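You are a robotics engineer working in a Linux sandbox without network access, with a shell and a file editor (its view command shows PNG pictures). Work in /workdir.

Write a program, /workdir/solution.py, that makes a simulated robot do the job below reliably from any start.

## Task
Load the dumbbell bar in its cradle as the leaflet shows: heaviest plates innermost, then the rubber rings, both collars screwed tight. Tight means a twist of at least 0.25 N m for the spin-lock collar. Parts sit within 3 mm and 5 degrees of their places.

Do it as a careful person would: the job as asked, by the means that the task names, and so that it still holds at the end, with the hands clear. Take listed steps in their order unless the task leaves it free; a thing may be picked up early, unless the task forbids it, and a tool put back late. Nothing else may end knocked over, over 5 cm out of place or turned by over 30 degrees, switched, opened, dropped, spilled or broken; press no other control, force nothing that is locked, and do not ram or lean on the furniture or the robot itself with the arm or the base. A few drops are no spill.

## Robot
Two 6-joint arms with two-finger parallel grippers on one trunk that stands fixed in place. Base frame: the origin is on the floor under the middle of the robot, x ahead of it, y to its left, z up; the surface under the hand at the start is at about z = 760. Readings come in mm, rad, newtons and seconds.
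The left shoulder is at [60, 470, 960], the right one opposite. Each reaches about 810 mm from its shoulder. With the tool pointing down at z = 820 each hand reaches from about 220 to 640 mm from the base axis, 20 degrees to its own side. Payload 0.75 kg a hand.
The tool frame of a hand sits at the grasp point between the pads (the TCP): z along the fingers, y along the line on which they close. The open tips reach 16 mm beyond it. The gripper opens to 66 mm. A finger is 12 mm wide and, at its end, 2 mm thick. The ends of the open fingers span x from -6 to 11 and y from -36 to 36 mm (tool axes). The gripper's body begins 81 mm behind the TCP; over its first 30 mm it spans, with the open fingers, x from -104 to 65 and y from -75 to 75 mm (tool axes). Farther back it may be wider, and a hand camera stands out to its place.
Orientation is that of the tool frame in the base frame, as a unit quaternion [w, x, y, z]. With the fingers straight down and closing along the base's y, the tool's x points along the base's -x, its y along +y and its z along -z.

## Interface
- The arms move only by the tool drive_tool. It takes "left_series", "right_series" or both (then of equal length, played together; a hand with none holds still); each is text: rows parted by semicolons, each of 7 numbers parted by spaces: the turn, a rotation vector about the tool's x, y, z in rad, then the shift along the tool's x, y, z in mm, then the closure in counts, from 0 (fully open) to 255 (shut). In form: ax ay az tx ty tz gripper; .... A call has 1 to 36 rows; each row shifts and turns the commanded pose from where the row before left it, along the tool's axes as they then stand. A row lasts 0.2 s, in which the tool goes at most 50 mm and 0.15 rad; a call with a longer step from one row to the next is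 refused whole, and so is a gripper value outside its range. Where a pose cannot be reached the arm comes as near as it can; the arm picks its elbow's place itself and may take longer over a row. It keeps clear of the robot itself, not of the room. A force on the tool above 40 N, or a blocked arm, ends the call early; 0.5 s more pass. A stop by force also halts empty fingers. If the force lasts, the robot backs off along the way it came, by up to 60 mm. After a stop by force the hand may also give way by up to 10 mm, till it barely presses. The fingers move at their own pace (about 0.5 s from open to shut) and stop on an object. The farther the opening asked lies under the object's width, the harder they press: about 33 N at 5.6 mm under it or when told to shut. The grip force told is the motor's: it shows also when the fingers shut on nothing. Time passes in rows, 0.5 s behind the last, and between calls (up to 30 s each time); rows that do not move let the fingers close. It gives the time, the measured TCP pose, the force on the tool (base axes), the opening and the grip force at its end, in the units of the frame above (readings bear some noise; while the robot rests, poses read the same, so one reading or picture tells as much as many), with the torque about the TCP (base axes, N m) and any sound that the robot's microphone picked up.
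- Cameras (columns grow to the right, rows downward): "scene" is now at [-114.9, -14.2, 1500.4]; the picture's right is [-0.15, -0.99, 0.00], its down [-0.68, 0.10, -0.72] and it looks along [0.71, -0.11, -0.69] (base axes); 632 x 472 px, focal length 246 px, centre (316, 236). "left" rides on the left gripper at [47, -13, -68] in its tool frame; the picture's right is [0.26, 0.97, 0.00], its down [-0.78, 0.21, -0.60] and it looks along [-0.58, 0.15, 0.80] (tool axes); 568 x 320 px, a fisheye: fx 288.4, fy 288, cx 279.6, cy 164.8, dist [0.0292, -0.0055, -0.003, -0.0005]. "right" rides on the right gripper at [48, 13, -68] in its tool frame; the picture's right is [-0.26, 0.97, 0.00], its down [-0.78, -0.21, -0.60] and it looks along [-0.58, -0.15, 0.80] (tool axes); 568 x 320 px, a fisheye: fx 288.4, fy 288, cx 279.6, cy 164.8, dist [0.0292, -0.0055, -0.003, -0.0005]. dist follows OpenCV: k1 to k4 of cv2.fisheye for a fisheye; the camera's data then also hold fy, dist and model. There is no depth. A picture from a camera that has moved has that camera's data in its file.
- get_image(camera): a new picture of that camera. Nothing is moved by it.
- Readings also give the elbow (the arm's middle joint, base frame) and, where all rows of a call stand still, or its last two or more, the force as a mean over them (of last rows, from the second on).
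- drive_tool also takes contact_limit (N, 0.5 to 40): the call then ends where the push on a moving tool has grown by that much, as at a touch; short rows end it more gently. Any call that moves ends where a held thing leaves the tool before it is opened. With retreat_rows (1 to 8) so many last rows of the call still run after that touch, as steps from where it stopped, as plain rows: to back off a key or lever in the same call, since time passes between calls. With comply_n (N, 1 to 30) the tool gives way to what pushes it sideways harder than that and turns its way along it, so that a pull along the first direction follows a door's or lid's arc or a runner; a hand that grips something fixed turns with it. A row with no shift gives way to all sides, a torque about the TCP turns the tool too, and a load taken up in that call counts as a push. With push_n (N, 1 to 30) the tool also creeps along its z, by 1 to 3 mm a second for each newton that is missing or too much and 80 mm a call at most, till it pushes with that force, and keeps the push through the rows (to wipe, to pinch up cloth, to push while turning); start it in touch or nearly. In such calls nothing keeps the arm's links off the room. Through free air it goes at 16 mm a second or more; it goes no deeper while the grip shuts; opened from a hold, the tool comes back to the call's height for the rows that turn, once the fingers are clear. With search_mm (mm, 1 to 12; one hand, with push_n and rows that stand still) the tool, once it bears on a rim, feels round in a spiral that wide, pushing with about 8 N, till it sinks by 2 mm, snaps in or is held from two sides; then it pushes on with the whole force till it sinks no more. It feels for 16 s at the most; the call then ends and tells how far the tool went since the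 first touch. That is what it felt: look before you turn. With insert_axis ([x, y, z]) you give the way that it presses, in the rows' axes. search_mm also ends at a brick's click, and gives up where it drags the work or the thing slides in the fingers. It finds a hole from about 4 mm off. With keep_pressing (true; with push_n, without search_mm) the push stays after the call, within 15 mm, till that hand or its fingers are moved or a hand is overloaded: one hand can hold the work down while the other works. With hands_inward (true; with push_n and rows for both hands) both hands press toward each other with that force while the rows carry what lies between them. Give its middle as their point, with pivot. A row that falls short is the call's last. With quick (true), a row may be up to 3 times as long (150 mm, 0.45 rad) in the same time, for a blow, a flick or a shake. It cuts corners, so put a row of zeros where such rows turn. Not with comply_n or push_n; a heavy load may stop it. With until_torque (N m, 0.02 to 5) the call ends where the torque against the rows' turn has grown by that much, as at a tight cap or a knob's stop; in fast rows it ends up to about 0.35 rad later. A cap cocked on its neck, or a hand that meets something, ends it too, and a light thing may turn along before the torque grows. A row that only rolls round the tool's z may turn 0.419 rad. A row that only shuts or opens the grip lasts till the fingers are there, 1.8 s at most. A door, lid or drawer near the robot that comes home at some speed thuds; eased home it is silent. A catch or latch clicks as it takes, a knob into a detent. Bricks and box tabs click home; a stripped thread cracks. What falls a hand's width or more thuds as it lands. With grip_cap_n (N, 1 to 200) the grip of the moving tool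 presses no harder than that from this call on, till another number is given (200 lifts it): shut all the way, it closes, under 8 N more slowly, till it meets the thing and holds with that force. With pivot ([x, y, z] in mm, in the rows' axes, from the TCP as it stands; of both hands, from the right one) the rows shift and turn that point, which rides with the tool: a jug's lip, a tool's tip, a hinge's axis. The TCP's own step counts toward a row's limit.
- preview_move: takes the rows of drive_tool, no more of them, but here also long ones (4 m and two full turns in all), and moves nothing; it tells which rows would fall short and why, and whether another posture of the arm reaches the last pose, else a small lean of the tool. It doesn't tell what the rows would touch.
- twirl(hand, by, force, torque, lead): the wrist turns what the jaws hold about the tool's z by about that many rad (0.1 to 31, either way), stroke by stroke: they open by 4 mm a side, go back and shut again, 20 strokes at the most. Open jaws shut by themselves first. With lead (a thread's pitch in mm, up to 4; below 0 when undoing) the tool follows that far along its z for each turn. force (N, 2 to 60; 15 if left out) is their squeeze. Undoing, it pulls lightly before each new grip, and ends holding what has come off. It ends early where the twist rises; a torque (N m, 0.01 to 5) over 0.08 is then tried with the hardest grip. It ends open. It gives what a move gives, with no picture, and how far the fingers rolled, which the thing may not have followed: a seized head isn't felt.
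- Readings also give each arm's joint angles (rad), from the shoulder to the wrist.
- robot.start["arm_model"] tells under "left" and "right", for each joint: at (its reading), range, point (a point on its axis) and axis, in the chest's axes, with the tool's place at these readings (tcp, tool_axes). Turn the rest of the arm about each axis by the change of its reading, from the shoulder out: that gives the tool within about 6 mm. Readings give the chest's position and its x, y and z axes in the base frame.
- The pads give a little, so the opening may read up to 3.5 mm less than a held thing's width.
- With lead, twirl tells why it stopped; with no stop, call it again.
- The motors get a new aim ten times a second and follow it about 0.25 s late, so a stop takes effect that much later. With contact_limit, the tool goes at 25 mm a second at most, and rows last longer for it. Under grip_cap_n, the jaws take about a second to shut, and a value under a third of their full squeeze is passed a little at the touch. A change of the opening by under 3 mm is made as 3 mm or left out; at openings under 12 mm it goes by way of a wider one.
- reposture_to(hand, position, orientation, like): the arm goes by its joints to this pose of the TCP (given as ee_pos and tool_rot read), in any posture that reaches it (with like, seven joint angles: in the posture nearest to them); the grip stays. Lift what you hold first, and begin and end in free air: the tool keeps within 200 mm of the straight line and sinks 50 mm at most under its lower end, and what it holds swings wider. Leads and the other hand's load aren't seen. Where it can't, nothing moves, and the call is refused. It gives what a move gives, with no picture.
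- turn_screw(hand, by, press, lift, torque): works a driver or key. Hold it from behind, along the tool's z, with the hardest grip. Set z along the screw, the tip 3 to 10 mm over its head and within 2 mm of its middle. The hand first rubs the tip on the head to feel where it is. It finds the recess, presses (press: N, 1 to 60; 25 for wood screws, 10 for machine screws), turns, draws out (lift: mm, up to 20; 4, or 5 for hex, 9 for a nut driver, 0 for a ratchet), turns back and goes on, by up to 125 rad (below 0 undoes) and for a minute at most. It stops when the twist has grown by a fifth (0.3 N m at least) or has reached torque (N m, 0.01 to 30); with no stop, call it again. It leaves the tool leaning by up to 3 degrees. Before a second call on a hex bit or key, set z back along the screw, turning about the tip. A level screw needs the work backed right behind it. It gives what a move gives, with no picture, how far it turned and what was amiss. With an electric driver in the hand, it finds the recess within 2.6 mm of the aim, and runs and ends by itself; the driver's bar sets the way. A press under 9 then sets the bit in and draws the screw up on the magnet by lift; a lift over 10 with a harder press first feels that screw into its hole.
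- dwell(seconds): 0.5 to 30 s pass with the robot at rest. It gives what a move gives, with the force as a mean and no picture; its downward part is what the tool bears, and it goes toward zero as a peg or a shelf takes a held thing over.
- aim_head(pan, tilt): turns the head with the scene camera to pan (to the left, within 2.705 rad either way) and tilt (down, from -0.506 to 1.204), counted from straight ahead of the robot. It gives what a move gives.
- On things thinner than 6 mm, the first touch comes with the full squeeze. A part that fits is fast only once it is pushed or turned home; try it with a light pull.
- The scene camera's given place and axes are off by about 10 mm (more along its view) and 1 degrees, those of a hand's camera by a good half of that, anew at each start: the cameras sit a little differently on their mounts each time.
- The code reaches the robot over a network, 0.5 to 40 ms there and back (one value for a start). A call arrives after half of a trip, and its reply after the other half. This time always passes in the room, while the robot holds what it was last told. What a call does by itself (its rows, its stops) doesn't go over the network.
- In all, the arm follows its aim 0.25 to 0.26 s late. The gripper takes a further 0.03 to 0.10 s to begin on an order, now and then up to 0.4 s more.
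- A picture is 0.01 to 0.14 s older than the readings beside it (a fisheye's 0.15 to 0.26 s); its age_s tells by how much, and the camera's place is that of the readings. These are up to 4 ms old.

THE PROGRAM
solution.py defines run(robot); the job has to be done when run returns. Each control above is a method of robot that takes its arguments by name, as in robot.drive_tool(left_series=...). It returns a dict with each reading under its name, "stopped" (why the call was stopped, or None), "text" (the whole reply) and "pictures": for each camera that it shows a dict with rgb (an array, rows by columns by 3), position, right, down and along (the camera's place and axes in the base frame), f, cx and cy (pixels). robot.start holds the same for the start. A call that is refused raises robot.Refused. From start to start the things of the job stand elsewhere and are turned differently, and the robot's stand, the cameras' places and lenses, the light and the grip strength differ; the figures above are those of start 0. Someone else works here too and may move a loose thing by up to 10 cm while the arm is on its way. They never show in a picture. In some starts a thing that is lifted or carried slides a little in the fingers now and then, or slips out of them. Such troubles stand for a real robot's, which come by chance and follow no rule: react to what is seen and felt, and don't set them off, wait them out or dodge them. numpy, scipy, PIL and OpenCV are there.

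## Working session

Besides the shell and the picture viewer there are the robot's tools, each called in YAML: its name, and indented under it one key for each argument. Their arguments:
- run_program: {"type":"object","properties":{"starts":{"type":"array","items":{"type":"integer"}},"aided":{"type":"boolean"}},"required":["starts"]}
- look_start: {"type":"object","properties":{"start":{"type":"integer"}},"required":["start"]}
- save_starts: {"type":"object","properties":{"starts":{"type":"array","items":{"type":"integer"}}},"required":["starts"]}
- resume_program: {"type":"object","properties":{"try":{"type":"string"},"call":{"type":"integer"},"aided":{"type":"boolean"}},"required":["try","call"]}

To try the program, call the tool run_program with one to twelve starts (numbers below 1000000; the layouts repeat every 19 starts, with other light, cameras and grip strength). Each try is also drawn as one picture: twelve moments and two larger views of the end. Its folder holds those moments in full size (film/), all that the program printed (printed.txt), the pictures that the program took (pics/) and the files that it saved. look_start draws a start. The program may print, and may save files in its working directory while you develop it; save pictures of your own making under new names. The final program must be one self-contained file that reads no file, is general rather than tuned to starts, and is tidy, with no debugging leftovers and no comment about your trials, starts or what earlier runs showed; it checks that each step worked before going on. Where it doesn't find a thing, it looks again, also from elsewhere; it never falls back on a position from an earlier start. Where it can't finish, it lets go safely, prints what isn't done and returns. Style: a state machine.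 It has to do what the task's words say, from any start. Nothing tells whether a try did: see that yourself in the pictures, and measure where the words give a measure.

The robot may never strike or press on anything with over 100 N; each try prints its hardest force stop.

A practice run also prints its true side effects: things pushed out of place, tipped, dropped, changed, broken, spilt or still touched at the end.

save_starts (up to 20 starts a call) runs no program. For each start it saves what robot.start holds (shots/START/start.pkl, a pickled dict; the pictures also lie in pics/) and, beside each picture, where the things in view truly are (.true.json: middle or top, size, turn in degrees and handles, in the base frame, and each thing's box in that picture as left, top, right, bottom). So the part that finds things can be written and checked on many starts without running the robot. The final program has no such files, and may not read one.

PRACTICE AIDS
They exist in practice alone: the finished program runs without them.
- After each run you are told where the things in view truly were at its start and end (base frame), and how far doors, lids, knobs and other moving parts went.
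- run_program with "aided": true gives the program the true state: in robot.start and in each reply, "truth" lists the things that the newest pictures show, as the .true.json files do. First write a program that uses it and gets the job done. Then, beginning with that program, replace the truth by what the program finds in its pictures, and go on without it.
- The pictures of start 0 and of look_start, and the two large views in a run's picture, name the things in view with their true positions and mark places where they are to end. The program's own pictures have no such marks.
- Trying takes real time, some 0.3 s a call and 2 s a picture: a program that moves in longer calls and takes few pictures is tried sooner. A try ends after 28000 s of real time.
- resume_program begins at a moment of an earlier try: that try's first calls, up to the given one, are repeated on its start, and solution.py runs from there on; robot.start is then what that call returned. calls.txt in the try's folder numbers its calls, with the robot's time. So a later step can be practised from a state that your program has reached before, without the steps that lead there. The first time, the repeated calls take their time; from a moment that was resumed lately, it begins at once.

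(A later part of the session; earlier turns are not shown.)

```bash
cd /workdir; ls; ls dev; cat dev/mk.sh; cat dev/p0_head.py; cat dev/p1_motion.py
```

```text
__pycache__
dev
layouts.txt
pics
runs
shots
solution.py
start0
view
data.py
ex1.py
fing.pkl
lag.py
lg.py
mk.sh
old
out.txt
p0_head.py
p1_motion.py
p2_things.py
p3a_fit.py
p3b_eyes.py
p4_job.py
sheet.py
t3_truth.py
tl.py
vz.py
x1.py
x2.py
x3.py
x4.py
x5.py
x6.py
zz_dev.py
#!/bin/bash
# mk.sh [aided|dev|final] [RESUME tuple]
cd /workdir/dev
case $1 in
 aided) cat p0_head.py p1_motion.py p2_things.py t3_truth.py p4_job.py zz_dev.py > ../solution.py;;
 dev) cat p0_head.py p1_motion.py p2_things.py p3_vision.py p4_job.py zz_dev.py > ../solution.py;;
esac
[ -n "$2" ] && echo "RESUME = $2" >> ../solution.py
python3 -m py_compile ../solution.py
"""Load a spin-lock dumbbell bar: plates by weight, rubber rings, then both collars screwed tight.

Lengths are in mm, angles in rad unless a name says degrees, forces in N.
"""
from dataclasses import dataclass, field

import cv2
import numpy as np
from scipy.spatial.transform import Rotation

UP = np.array([0.0, 0.0, 1.0])
ORIGIN = np.zeros(3)


class Trouble(Exception):
    """A step did not work out."""


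# ---------------------------------------------------------------- geometry

def norm(v):
    return float(np.linalg.norm(v))


def unit(v):
    return np.asarray(v, float) / norm(v)


def across(v, axis):
    """The part of v that is square to a unit axis."""
    return v - axis * (v @ axis)


def rotation(vector):
    return cv2.Rodrigues(np.asarray(vector, float))[0]


def rotation_vector(matrix):
    return Rotation.from_matrix(matrix).as_rotvec()


def turn_onto(a, b):
    """The smallest rotation that takes direction a onto direction b."""
    axis = np.cross(a, b)
    return rotation(axis * np.arctan2(norm(axis), a @ b) / max(norm(axis), 1e-12))


def side_grip(axis, pitch_degrees):
    """Tool axes with the jaws closing along `axis` and the fingers pitched forward from straight down."""
    pitch = np.radians(pitch_degrees)
    ahead = unit(np.cross(axis, UP))
    z = ahead * np.sin(pitch) + np.cross(axis, ahead) * np.cos(pitch)
    return np.column_stack([np.cross(axis, z), axis, z])


def fork_grip(outward, lean_degrees):
    """Tool axes with the jaws closing across the bar, leaning in from its end, camera outermost."""
    lean = np.radians(lean_degrees)
    up = unit(across(UP, outward))
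    z = -outward * np.sin(lean) - up * np.cos(lean)
    x = outward * np.cos(lean) - up * np.sin(lean)
    return np.column_stack([x, np.cross(z, x), z])


# ---------------------------------------------------------------- arms

class Chain:
    """Kinematics of one arm, from the model that the robot gives."""

    def __init__(self, model, chest):
        self.live = [i for i, axis in enumerate(model["axis"]) if norm(axis) > 0.5]
        self.zero = np.array(model["at"])[self.live]
        self.range = np.array(model["range"])[self.live]
        self.points = np.array(model["point"])[self.live] + chest
        self.axes = np.array([unit(model["axis"][i]) for i in self.live])
        self.tcp = np.array(model["tcp"]) + chest
        self.tool = Rotation.from_matrix(np.array(model["tool_axes"]).T).as_matrix()

    def forward(self, q, spot=ORIGIN):
        """Place of a point that rides with the tool, the tool's axes, and the Jacobian there."""
        turn, shift, axes, points = np.eye(3), ORIGIN, [], []
        for axis, point, angle in zip(self.axes, self.points, q - self.zero):
            axes.append(turn @ axis)
            points.append(turn @ point + shift)
            turn = turn @ rotation(axis * angle)
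            shift = points[-1] - turn @ point
        tool = turn @ self.tool
        place = turn @ self.tcp + shift + tool @ spot
        axes = np.array(axes)
        return place, tool, np.vstack([np.cross(axes, place - np.array(points)).T, axes.T])

    def inverse(self, place, tool, q, spot=ORIGIN, shoulder=None):
        """Joints near q for that pose, or None. With the shoulder held, the tool's axes give way."""
        q = np.array(q, float)
        weights = np.repeat([1.0, 200.0 if shoulder is None else 20.0], 3) / 200
        if shoulder is not None:
            q[1] = shoulder
        for _ in range(60):
            at, axes, jacobian = self.forward(q, spot)
            error = np.r_[place - at, rotation_vector(tool @ axes.T)] * weights
            jacobian = jacobian * weights[:, None]
            if shoulder is not None:
                jacobian[:, 1] = 0
            step = np.linalg.solve(jacobian.T @ jacobian + 1e-5 * np.eye(6), jacobian.T @ error)
            if np.abs(step).max() < 2e-5:
                break
            q = np.clip(q + step * min(1, 0.3 / np.abs(step).max()), *self.range.T)
        return q if norm(error if shoulder is None else error[:3]) < 0.005 else None


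class Arm:
    """One arm. Its joints are soft and stick, so each is aimed past its goal by what it will lag."""

    STIFFNESS = np.array([60.0, 200.0, 230.0, 50.0, 100.0, 30.0])    # N m / rad
    FRICTION = np.array([2.0, 13.0, 8.0, 3.0, 3.0, 2.0]) / 1000      # lag that friction causes
    LIFT_LIMIT = 4.0                                                 # N m of load that the shoulder can raise

    def __init__(self, cell, name):
        self.cell, self.name = cell, name
        self.chain = Chain(cell.reply["arm_model"][name], np.array(cell.reply["chest position"]))
        self.aim = self.q
        self.bias, self.friction, self.way = np.zeros(6), self.FRICTION.copy(), np.zeros(6)
        self.spread = np.array([np.diag([0.01, 0.3 * lag]) ** 2 for lag in self.FRICTION])
        self.closure = 0
        self.weight, self.spot = 0.0, ORIGIN

    def reading(self, key):
        return self.cell.reply[f"{self.name}_{key}"]

    @property
    def q(self):
        """Joint angles, refined by the more finely given place of the tool."""
        q = np.array(self.reading("joint angles"))[self.chain.live]
        place, _, jacobian = self.chain.forward(q)
        linear = jacobian[:3]
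        return q + linear.T @ np.linalg.solve(linear @ linear.T + 4e3 * np.eye(3), self.reading("ee_pos") - place)

    @property
    def width(self):
        return self.reading("grip_width")

    def pose(self, spot=ORIGIN):
        return self.chain.forward(self.q, spot)[:2]

    def flex(self, q, force, spot):
        """How far the aim has to lead the joints for the tool to exert that force."""
        return self.chain.forward(q, spot)[2][:3].T @ force / 1000 / self.STIFFNESS

    def lead(self, q, way):
        return self.bias + self.flex(q, self.weight * UP, self.spot) + self.friction * way

    def send(self, aims, rest=1, **options):
        """Play a list of joint aims as rows."""
        rows, (place, tool, _) = [], self.chain.forward(self.aim)
        for aim in aims:
            end, end_tool, _ = self.chain.forward(aim)
            count = int(max(norm(end - place) / 40, np.abs(aim - self.aim).max() / 0.2,
                            norm(rotation_vector(tool.T @ end_tool)) / 0.13)) + 1
            for q in np.linspace(self.aim, aim, count + 1)[1:]:
                end, end_tool, _ = self.chain.forward(q)
                rows.append(np.r_[rotation_vector(tool.T @ end_tool), tool.T @ (end - place)])
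                place, tool = end, end_tool
            self.aim = aim
        rows += [np.zeros(6)] * rest
        lines = [" ".join(f"{v:.6f}" for v in row) + f" {self.closure}" for row in rows]
        for first in range(0, len(lines), 36):
            series = {f"{self.name}_series": "; ".join(lines[first:first + 36])}
            reply = self.cell.call("drive_tool", **series, **options)
            if reply["stopped"] or "commanded pose is now" in reply["text"] or "out of reach" in reply["text"]:
                self.aim, self.way = self.q, np.zeros(6)
                raise Trouble(f"the {self.name} arm was stopped: {reply['stopped'] or 'out of reach'}")

    def solve(self, place, tool, q, spot=ORIGIN):
        """Joints for a pose, without asking the shoulder to raise more than it can."""
        goal = self.chain.inverse(place, tool, q, spot)
        reach = norm((place - self.chain.points[0])[:2])
        if goal is not None and goal[1] < q[1] and self.weight * reach / 1000 > self.LIFT_LIMIT:
            goal = self.chain.inverse(place, tool, q, spot, shoulder=q[1])
        if goal is None:
            raise Trouble(f"the {self.name} arm cannot reach {np.round(place)}")
        return goal

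    def follow(self, path):
        """Move through joint goals in free air, and learn the joints' lag from where they come to rest."""
        start = last = self.q
        aims = []
        for q in path:
            self.way = np.where(np.abs(q - last) > 7e-4, np.sign(q - last), self.way)
            aims.append(q + self.lead(q, self.way))
            last = q
        self.send(aims)
        now = self.q
        surprise = self.aim - now - self.lead(now, self.way)
        for joint in np.flatnonzero((np.abs(now - start) > 1e-3) | (np.abs(last - start) > 1e-3)):
            spread, blend = self.spread[joint], np.array([1.0, self.way[joint]])
            spread += np.diag([2e-3 + 0.01 * min(np.abs(last - start).max(), 0.6), 6e-4]) ** 2
            gain = spread @ blend / (blend @ spread @ blend + 2.5e-3 ** 2)
            spread -= np.outer(gain, blend @ spread)
            self.bias[joint] += gain[0] * surprise[joint]
            self.friction[joint] = max(self.friction[joint] + gain[1] * surprise[joint], 1e-3)

    def move(self, place, tool=None, spot=ORIGIN, pace=30.0, within=None):
        """Take a point that rides with the tool straight to a place; `within` asks for that accuracy."""
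        q = self.q
        start, axes, _ = self.chain.forward(q, spot)
        tool = axes if tool is None else tool
        twist = rotation_vector(tool @ axes.T)
        count = int(max(norm(place - start) / pace, norm(twist) / 0.11)) + 1
        path = []
        for share in np.linspace(0, 1, count + 1)[1:]:
            q = self.solve(start + share * (place - start), rotation(share * twist) @ axes, q, spot)
            path.append(q)
        self.follow(path)
        for _ in range(4 if within else 0):
            if norm(self.pose(spot)[0] - place) < within:
                break
            self.follow([self.solve(place, tool, self.q, spot)])

    def shift(self, step, **options):
        self.move(self.pose()[0] + step, **options)

    def press(self, place, tool, spot, force):
        """Aim at a pose that lies at or near a touch, and add a force there."""
        q = self.solve(place, tool, self.q, spot)
        onward = np.linalg.lstsq(self.chain.forward(q, spot)[2], np.r_[unit(force), ORIGIN], rcond=None)[0]
        self.way = np.clip((q - self.q + 2 * onward) / 1.5e-3, -1, 1)
        self.send([q + self.lead(q, self.way) + self.flex(q, force, spot)], rest=0)

    def relax(self):
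        """Aim where the arm is, so that it presses on nothing."""
        q = self.q
        self.way = np.zeros(6)
        self.send([q + self.lead(q, self.way)])

    def jaws(self, opening, wait=True):
        self.closure = int(np.clip(round((66 - opening) / 0.259), 0, 255))
        if wait:
            self.send([], rest=4)

    def anchor(self):
        """Make the robot's commanded pose and the aim kept here the same."""
        self.aim = self.q
        place, tool, _ = self.chain.forward(self.aim)
        self.cell.call("reposture_to", hand=self.name, position=place.tolist(),
                       orientation=np.roll(Rotation.from_matrix(tool).as_quat(), 1).tolist())
```

```bash
cd /workdir; cat dev/p2_things.py; cat dev/t3_truth.py; cat dev/p4_job.py; cat dev/zz_dev.py
```

```text
# ---------------------------------------------------------------- the things of the job

BAR_HALF = 148.0          # from the bar's middle to either tip
BAR_RADIUS = 12.5
FLANGE = 75.0             # from the bar's middle to the face that the first plate rests on
THREAD_START = 140.0      # where a collar's middle stops sliding and has to be turned
THREAD_PITCH = 2.0


@dataclass(frozen=True)
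class Kind:
    name: str
    look: str
    radius: float
    thickness: float
    mass: float           # kg
    spot: tuple           # where its middle sits in the tool frame when it is held
    home: float           # its middle's distance from the bar's middle when loaded
    short: float          # how far from home the fingers have to let go of it


RED = Kind("1 kg plate", "red", 64.0, 10.0, 1.0, (18, 0, 40), 80.0, 2.0)
BLUE = Kind("0.75 kg plate", "blue", 56.5, 10.0, 0.75, (16, 0, 35), 90.0, 27.0)
YELLOW = Kind("0.5 kg plate", "yellow", 46.5, 10.0, 0.5, (10, 0, 33), 100.0, 24.0)
GREEN = Kind("0.25 kg plate", "green", 34.0, 10.0, 0.25, (4, 0, 33), 110.0, 20.0)
RING = Kind("rubber ring", "black", 24.5, 5.0, 0.01, (3, 0, 32), 117.5, 16.0)
COLLAR = Kind("collar", "metal", 27.5, 20.0, 0.15, (-3.5, 0, 3.5), 130.0, 8.0)
ORDER = (RED, BLUE, YELLOW, GREEN, RING, COLLAR)


@dataclass
class Part:
    """A loose part as last seen; its normal points away from the bar's middle."""
    kind: Kind
    centre: np.ndarray
    normal: np.ndarray


@dataclass
class End:
    """One end of the bar with the arm that serves it; tip and axis are as that arm's camera sees them."""
    arm: Arm
    side: int
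    outward: np.ndarray = None
    tip: np.ndarray = None
    axis: np.ndarray = None
    waiting: dict = field(default_factory=dict)     # kind -> Part still in the holder
    loaded: dict = field(default_factory=dict)      # kind -> its middle's distance from the bar's middle

    def point(self, distance):
        """The point on the bar's axis at that distance from its middle."""
        return self.tip + self.outward * (distance - BAR_HALF)

    def distance(self, point):
        return BAR_HALF + (point - self.tip) @ self.outward


class Cell:
    """The robot, with its newest readings."""

    def __init__(self, robot):
        self.robot, self.reply = robot, robot.start

    def call(self, control, **arguments):
        try:
            self.reply = getattr(self.robot, control)(**arguments)
        except self.robot.Refused as refusal:
            raise Trouble(f"{control} was refused: {refusal}") from refusal
        return self.reply

    def picture(self, camera):
        return self.robot.get_image(camera=camera)["pictures"][camera]


class Eyes:
    """Aided stand-in."""
    def __init__(self, cell):
        self.cell = cell; self.known = {'bar': [t for t in cell.reply['truth'] if t['name'] == 'dumbbell bar'][0]} if any(t['name'] == 'dumbbell bar' for t in cell.reply['truth']) else {}
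    def snap(self, cam, tag):
        self.cell.robot.tag = tag
        self.cell.picture(cam)
        self.T = self.cell.robot.truth
    def things(self, kind):
        name = {RING: 'rubber ring', COLLAR: 'spin-lock collar'}.get(kind, 'change plate')
        return [t for t in self.T if t['name'] == name and abs(t['size'][0] - 2 * kind.radius) < 2]
    def nearest(self, kind, p):
        c = self.things(kind)
        if not c: raise Trouble('not seen ' + kind.name)
        t = min(c, key=lambda t: norm(t['centre'] - p))
        if norm(t['centre'] - p) > 130: raise Trouble('not seen ' + kind.name)
        return np.array(t['centre'])
    def bar(self):
        b = [t for t in self.T if t['name'] == 'dumbbell bar']
        if b: self.known['bar'] = b[0]
        b = self.known['bar']; a = np.radians(b['yaw']); u = np.array([np.cos(a), np.sin(a), 0]); u *= np.sign(u[1])
        return np.array(b['centre']), u
    def survey(self, ends):
        self.snap('scene', 'survey')
        if 'bar' not in self.known:
            c = np.mean([t['centre'] for t in self.T if t['name'] == 'plate holder'], 0); self.known['bar'] = dict(centre=[c[0] + 170, c[1], 850], yaw=-90)
        B, u = self.bar()
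        for e in ends:
            e.outward = e.axis = e.side * u; e.tip = B + e.outward * BAR_HALF
            for k in ORDER:
                for t in self.things(k):
                    if (t['centre'] - B) @ e.outward > 0 and k not in e.loaded: e.waiting[k] = Part(k, np.array(t['centre']), e.outward)
            a, b = e.waiting.get(BLUE), e.waiting.get(YELLOW)
            if a and b:
                for p in e.waiting.values(): p.normal = unit((b.centre - a.centre) * [1, 1, 0])
    def part(self, end, part, tag):
        self.snap(end.arm.name, f'{tag} {part.kind.name}'); part.centre = self.nearest(part.kind, part.centre)
    def held(self, end, part, tag, bar=True):
        self.snap(end.arm.name, f'{tag} {part.kind.name}')
        p, R = end.arm.pose(); c = self.nearest(part.kind, p)
        if bar: self.update(end)
        return R.T @ (c - p), R.T @ (end.outward if part.kind is COLLAR else R[:, 1] * end.side)
    def update(self, end):
        B, u = self.bar(); end.outward = end.axis = end.side * u; end.tip = B + end.outward * BAR_HALF
    def stack(self, end, tag):
        self.snap(end.arm.name, tag); self.update(end)
        for k in end.loaded:
            try: end.loaded[k] = end.distance(self.nearest(k, end.point(end.loaded[k])))
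            except Trouble: pass
        log('   stack', end.arm.name, {k.name: round(v, 1) for k, v in end.loaded.items()})


# ---------------------------------------------------------------- the job

FINGERTIPS = np.array([0.0, 0.0, 15.0])
STROKE = np.pi / 3        # one lobe of the collar


class Job:
    """The state machine. Each state is a method that returns the name of the next one."""

    def __init__(self, robot):
        self.cell = Cell(robot)
        self.eyes = Eyes(self.cell)
        self.ends = [End(Arm(self.cell, "left"), 1), End(Arm(self.cell, "right"), -1)]
        self.steps = [(end, kind) for kind in ORDER for end in self.ends]
        self.end = self.kind = self.part = None
        self.state = "wake"

    def run(self):
        while self.state:
            self.state = getattr(self, self.state)()

    @property
    def arm(self):
        return self.end.arm

    # -- shared moves

    def pitch_for(self, places, axis, spot):
        """The fingers' pitch nearest to 35 degrees at which the arm reaches these places with a bent wrist."""
        for pitch in sorted(range(5, 55, 5), key=lambda degrees: abs(degrees - 36)):
            tool = side_grip(axis, pitch)
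            joints = [self.arm.chain.inverse(place, tool, self.arm.chain.zero, spot) for place in places]
            if all(q is not None and q[4] > 0.5 and abs(q[3]) < 1.3 for q in joints):
                return tool
        raise Trouble(f"the {self.arm.name} arm cannot reach {np.round(places[-1])}")

    def park(self, end):
        arm = end.arm
        arm.move(np.array([300.0, end.side * 400.0, 1060.0]), side_grip(np.array([0.0, 1.0, 0.0]), 0), pace=38)

    def slide(self, spot, tool, origin, length, force, most, stop=np.inf):
        """Push inward along the bar till `length` is covered or `most` newtons move nothing; gives the way covered.

        The steps shorten towards `stop`, where something hard is expected.
        """
        arm, inward, step = self.arm, -self.end.outward, 3.0
        covered = (arm.pose(spot)[0] - origin) @ inward
        for _ in range(50):
            if covered > length - 1.0 or force > most:
                break
            step = min(step, length - covered, max(stop - covered - 2.0, 1.0))
            arm.press(origin + inward * (covered + step), tool, spot, inward * max(force, 0.01))
            before, covered = covered, (arm.pose(spot)[0] - origin) @ inward
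            log(f'      slide f={force} step={step:.1f} cov={covered:.1f}/{length:.1f} off={across(arm.pose(spot)[0] - origin, inward)}', brief(self))
            gain = covered - before
            if gain < max(1.0, 0.5 * step):
                force += max(1.0, 0.35 * force)
            elif gain > step + 2.0:
                force = max(force - 1.0, 0.0)
            step = float(np.clip(gain * 1.5, 0.5, 7.0))
        return covered

    def feel_in(self, tool, origin, touch):
        """Rub the held part round on the bar's tip till it sinks on; gives the line on which it did, or None."""
        arm, inward = self.arm, -self.end.outward
        ahead = np.cross(inward, UP)
        covered = (arm.pose(arm.spot)[0] - origin) @ inward
        arm.press(origin + inward * (touch + 1.0), tool, arm.spot, inward * 0.01)
        for i in range(22):
            radius, angle = 1.05 * np.sqrt(max(i - 1, 0)), 2.4 * i
            line = origin + radius * (ahead * np.cos(angle) + UP * np.sin(angle))
            covered = (arm.pose(arm.spot)[0] - origin) @ inward
            arm.press(line + inward * (covered + 1.5), tool, arm.spot, inward * (1.5 if i < 2 else 3.0))
            at = arm.pose(arm.spot)[0] - origin
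            log(f'      feel {i} cov={at @ inward:.1f} want={line - origin} off={across(at, inward)}', brief(self))
            if at @ inward > touch + 5.5:
                return origin + across(at, inward)
        return None

    # -- states

    def wake(self):
        for end in self.ends:
            end.arm.anchor()
            self.park(end)
        self.cell.call("aim_head", pan=0.0, tilt=0.9)
        for end in self.ends:
            for opening in (15, 40, 66):
                end.arm.jaws(opening); self.eyes.snap(end.arm.name, f'jaws {opening}')
        return "survey"

    def survey(self):
        self.eyes.survey(self.ends)
        return "choose"

    def choose(self):
        if not self.steps:
            self.turns = list(self.ends)
            return "take_collar"
        self.end, self.kind = self.steps[0]
        self.part = self.end.waiting[self.kind]
        return "find"

    def find(self):
        arm, part = self.arm, self.part
        arm.jaws(66, wait=False)
        if self.kind is COLLAR:
            tool = fork_grip(part.normal, 20)
            arm.move(part.centre + [0, 0, 130] + part.normal * 70, tool, pace=38)
        else:
            tool = side_grip(part.normal * self.end.side, 5)
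            arm.move(part.centre + tool[:, 0] * 75 + UP * (self.kind.radius + 70) - part.normal * 35, tool, pace=38)
        self.eyes.part(self.end, part, 'find')
        return "grasp"

    def grasp(self):
        arm, part, kind = self.arm, self.part, self.kind
        spot = np.array(kind.spot, float)
        if kind is COLLAR:
            tool = fork_grip(part.normal, 30)
        else:
            tool = self.pitch_for([part.centre], part.normal * self.end.side, spot)
            arm.jaws(kind.thickness + 28, wait=False)
        clear = kind.radius + 25 - (0 if kind is COLLAR else spot[2] - 16)
        arm.move(part.centre + UP * (clear - 12) - tool[:, 2] * 12, tool, spot)
        self.eyes.part(self.end, part, 'above')
        arm.move(part.centre + UP * 8, tool, spot, pace=12)
        self.eyes.part(self.end, part, 'around')
        arm.move(part.centre, tool, spot, pace=8, within=1.2)
        arm.jaws(0)
        log('   closed', arm.width, arm.reading('gripper_force'), brief(self))
        if abs(arm.width - (50 if kind is COLLAR else kind.thickness)) > 4:
            raise Trouble('empty grip')
        return "lift"

    def lift(self):
        arm, kind = self.arm, self.kind
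        arm.weight, arm.spot = kind.mass * 9.81, np.array(kind.spot, float)
        arm.shift(UP * 30, pace=8)
        log('   lifted', arm.width, brief(self))
        arm.shift(UP * 70, pace=20)
        log('   lifted', arm.width, brief(self))
        arm.spot, self.normal = self.eyes.held(self.end, self.part, 'lifted', bar=False)
        del self.end.waiting[kind]
        return "carry"

    def carry(self):
        arm, end, kind = self.arm, self.end, self.kind
        goal = end.point(BAR_HALF + kind.thickness / 2 + 28)
        if kind is COLLAR:
            tool = fork_grip(end.axis, 30)
        else:
            tool = self.pitch_for([goal, end.point(BAR_HALF - 25)], end.axis * end.side, arm.spot)
        at = arm.pose(arm.spot)[0]
        if end.distance(at) < end.distance(goal):
            arm.move(at + end.outward * (end.distance(goal) - end.distance(at)), None, arm.spot, pace=25)
        arm.move(goal + UP * (at - goal)[2], tool, arm.spot, pace=25)
        arm.move(goal + UP * 3, tool, arm.spot, pace=18)
        return "aim"

    def aim(self):
        arm, end, kind = self.arm, self.end, self.kind
        for gap in (14.0, 4.0):
            arm.spot, self.normal = self.eyes.held(end, self.part, 'aim')
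            at, tool = arm.pose(arm.spot)
            tool = turn_onto(tool @ self.normal, end.axis) @ tool
            along = (at - end.tip) @ end.axis
            self.origin = at - across(at - end.tip, end.axis) + end.outward * (gap + kind.thickness / 2 - along)
            arm.move(self.origin, tool, arm.spot, pace=8, within=1.0 if gap < 5 else None)
            log('   aimed', gap, arm.pose(arm.spot)[0] - self.origin, np.degrees(rotation_vector(arm.pose()[1] @ tool.T)), 'spot', arm.spot, 'fr', arm.friction * 1000, 'bias', arm.bias * 1000)
        self.eyes.held(end, self.part, 'aimed')
        self.tool = tool
        return "thread"

    def thread(self):
        arm, end, kind = self.arm, self.end, self.kind
        start = BAR_HALF + kind.thickness / 2 + 4.0
        length = start - kind.home - kind.short
        while arm.chain.inverse(self.origin - end.outward * (length + 10), self.tool, arm.q, arm.spot) is None:
            length -= 3
        line = self.feel_in(self.tool, self.origin, 4.0)
        if line is None:
            raise Trouble('not entered')
        covered = self.slide(arm.spot, self.tool, line, length, 1.0, 6.0, stop=length + 2)
        end.loaded[kind] = start - covered
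        return "release"

    def release(self):
        arm, end, kind = self.arm, self.end, self.kind
        self.eyes.snap(arm.name, f'threaded {kind.name}')
        arm.weight = 0.0
        arm.relax()
        arm.jaws(66 if kind is COLLAR else kind.thickness + 8)
        log('   released', brief(self))
        arm.shift(-arm.pose()[1][:, 2] * (kind.radius + 25), pace=15)
        log('   withdrawn', brief(self))
        self.eyes.stack(end, f'released {kind.name}')
        arm.shift(UP * 40 + end.outward * 50)
        return "step_done" if kind is COLLAR or end.loaded[kind] < kind.home + 1.5 else "push"

    def push(self):
        arm, end, kind = self.arm, self.end, self.kind
        arm.jaws(min(50, 1.6 * kind.radius), wait=False)
        tool = fork_grip(end.axis, 45)
        arm.move(end.point(BAR_HALF + 45) + UP * 70, tool, FINGERTIPS)
        arm.move(end.point(BAR_HALF + 25) + UP * 15, tool, FINGERTIPS, pace=20)
        self.eyes.stack(end, f'fork {kind.name}')
        face = end.loaded[kind] + kind.thickness / 2
        origin = end.point(face + 7) + UP * 4
        arm.move(origin, tool, FINGERTIPS, pace=10, within=2)
        way = end.loaded[kind] - kind.home + 5
        weight = sum(k.mass * 9.81 for k, d in end.loaded.items() if d > k.home + 1.5)
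        self.slide(FINGERTIPS, tool, origin, way + 6, 1.5, 4 + 0.4 * weight, stop=way)
        self.eyes.stack(end, f'pushed {kind.name}')
        arm.move(end.point(BAR_HALF + 25) + UP * 15, tool, FINGERTIPS, pace=15)
        self.eyes.stack(end, f'check {kind.name}')
        arm.shift(UP * 100 + end.outward * 20)
        return "step_done"

    def step_done(self):
        self.steps.pop(0)
        self.park(self.end)
        if self.end.side < 0: self.eyes.snap('scene', 'parked')
        return "choose"

    def take_collar(self):
        if not self.turns:
            return "tighten"
        self.end = end = self.turns[0]
        arm = self.arm
        self.kind = COLLAR
        arm.jaws(66, wait=False)
        arm.move(end.point(BAR_HALF + 60) + UP * 100, fork_grip(end.axis, 45))
        arm.move(end.point(BAR_HALF + 60) + UP * 30, fork_grip(end.axis, 75), pace=15, within=2)
        self.eyes.stack(end, 'end0')
        arm.move(end.point(BAR_HALF + 40) + UP * 3, fork_grip(end.axis, 90), pace=10, within=1)
        log('   end-on', arm.reading('ft_force'), arm.q)
        self.eyes.stack(end, 'end1')
        arm.move(end.point(end.loaded[COLLAR] + 11), fork_grip(end.axis, 90), pace=8, within=0.8)
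        log('   end-on', arm.reading('ft_force'), arm.q)
        self.eyes.stack(end, 'end2')
        return "screw"

    def screw(self):
        arm, end = self.arm, self.end
        first = 0.0 if end.side < 0 else -STROKE
        for stroke in range(16):
            place = end.point(end.loaded[COLLAR] + 11)
            level = fork_grip(end.axis, 90)
            arm.move(place, level @ rotation([0, 0, first]), within=1.0)
            arm.jaws(0)
            w0 = arm.width
            q = arm.q
            sense = np.sign(arm.chain.forward(q)[2][3:, 5] @ -end.axis)
            push = arm.flex(q, -end.outward * 3.0, ORIGIN)
            way = np.zeros(6); way[5] = sense
            try:
                arm.send([q + arm.lead(q, way) + push + way * STROKE], until_torque=0.5)
            except Trouble as t:
                log('   ', t, self.cell.reply['text'].split('\n')[-3:])
            now = arm.q
            log(f'   stroke {stroke} w={w0},{arm.width} turned={np.degrees(now[5] - q[5]):.1f} e6={(arm.aim - now)[5] * 1000:.1f} M={arm.reading("moment")} F={arm.reading("ft_force")} p={arm.pose()[0] - place}', brief(self))
            arm.relax()
            arm.jaws(66)
            if stroke % 3 == 0: self.eyes.stack(end, f'stroke {stroke}')
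            else:
                self.eyes.T = self.cell.robot.truth
                end.loaded[COLLAR] = end.distance(self.eyes.nearest(COLLAR, place))
        self.turns.pop(0)
        return "take_collar"

    def tighten(self):
        return None


def run(robot):
    Job(robot).run()

# ================================================================ dev only
import pickle, io, time, traceback
np.set_printoptions(precision=1, suppress=True, linewidth=220)
_OUT = open('out.txt', 'w')
def log(*a):
    _OUT.write(' '.join(str(x) for x in a) + '\n'); _OUT.flush()
class Tap:
    def __init__(s, robot, n=0):
        s.r = robot; s.start = robot.start; s.Refused = robot.Refused; s.n = n; s.log = []; s.tag = ''
        s.truth = robot.start.get('truth'); s.last = robot.start
    def __getattr__(s, name):
        f = getattr(s.r, name)
        def g(**k):
            s.n += 1
            rep = f(**k)
            if 'truth' in rep: s.truth = rep['truth']
            if 'left_ee_pos' in rep: s.last = rep
            e = {a: b for a, b in rep.items() if a != 'pictures'}
            if name == 'get_image':
                e['pic'] = {a: b for a, b in rep['pictures'][k['camera']].items() if a != 'rgb'}; e['read'] = {a: b for a, b in s.last.items() if a not in ('pictures', 'truth', 'text')}
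            s.log.append(dict(n=s.n, name=name, args=k, tag=s.tag, rep=e)); s.tag = ''
            if rep.get('stopped'): log('!! stopped', s.n, rep['stopped'])
            return rep
        return g
def brief(job):
    T = job.cell.robot.truth
    if not T or job.end is None or job.end.tip is None: return ''
    k = job.kind; name = {RING: 'rubber ring', COLLAR: 'spin-lock collar'}.get(k, 'change plate'); p = job.arm.pose()[0]
    c = [t for t in T if t['name'] == name and abs(t['size'][0] - 2 * k.radius) < 2]
    out = ''
    if c:
        t = min(c, key=lambda t: norm(t['centre'] - p)); out += f"| part {[int(v) for v in t['centre']]} y{t['yaw']:.0f} t{t['tilt']}"
    for nm in ('dumbbell bar', 'loading cradle', 'plate holder'):
        c = [t for t in T if t['name'] == nm]
        if c:
            t = min(c, key=lambda t: norm(t['centre'] - p)); out += f" {nm.split()[1]} {[int(v) for v in t['centre']]} y{t['yaw']:.0f} t{t['tilt']}"
    return out
class _P(pickle.Pickler):
    def persistent_id(s, o):
        if isinstance(o, type) and globals().get(o.__name__) is o: return ('cls', o.__name__)
        if isinstance(o, Tap): return ('tap',)
        if isinstance(o, Kind): return ('kind', ORDER.index(o))
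def _dump(o):
    b = io.BytesIO(); _P(b).dump(o); return b.getvalue()
def _load(b, tap):
    class U(pickle.Unpickler):
        def persistent_load(s, i): return globals()[i[1]] if i[0] == 'cls' else tap if i[0] == 'tap' else ORDER[i[1]]
    return U(io.BytesIO(b)).load()
RESUME = None
def run(robot):
    tap = Tap(robot); snaps = {}; t0 = time.time()
    if RESUME:
        tap.n = RESUME[1]
        job = _load(pickle.load(open(f'/workdir/runs/{RESUME[0]}/snaps.pkl', 'rb'))[RESUME[1]], tap)
        if 'left_ee_pos' in robot.start: job.cell.reply = robot.start
        tap.last = job.cell.reply
        if len(RESUME) > 2: job.state = RESUME[2]
    else: job = Job(tap)
    try:
        while job.state:
            job.cell.reply = {k: v for k, v in job.cell.reply.items() if k != 'pictures'}
            snaps.setdefault(tap.n, _dump(job))
            log(f'== call {tap.n} t={job.cell.reply["time_s"]:.0f} real={time.time() - t0:.0f} {job.state}', job.end and job.end.arm.name, job.kind and job.kind.name)
            job.state = job.advance() if hasattr(job, 'advance') else getattr(job, job.state)()
    except Exception:
        log(traceback.format_exc()); print('EXC', traceback.format_exc().splitlines()[-1])
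    finally:
        log(f'== end call {tap.n} real={time.time() - t0:.0f}')
        pickle.dump(tap.log, open('log.pkl', 'wb')); pickle.dump(snaps, open('snaps.pkl', 'wb'))
```

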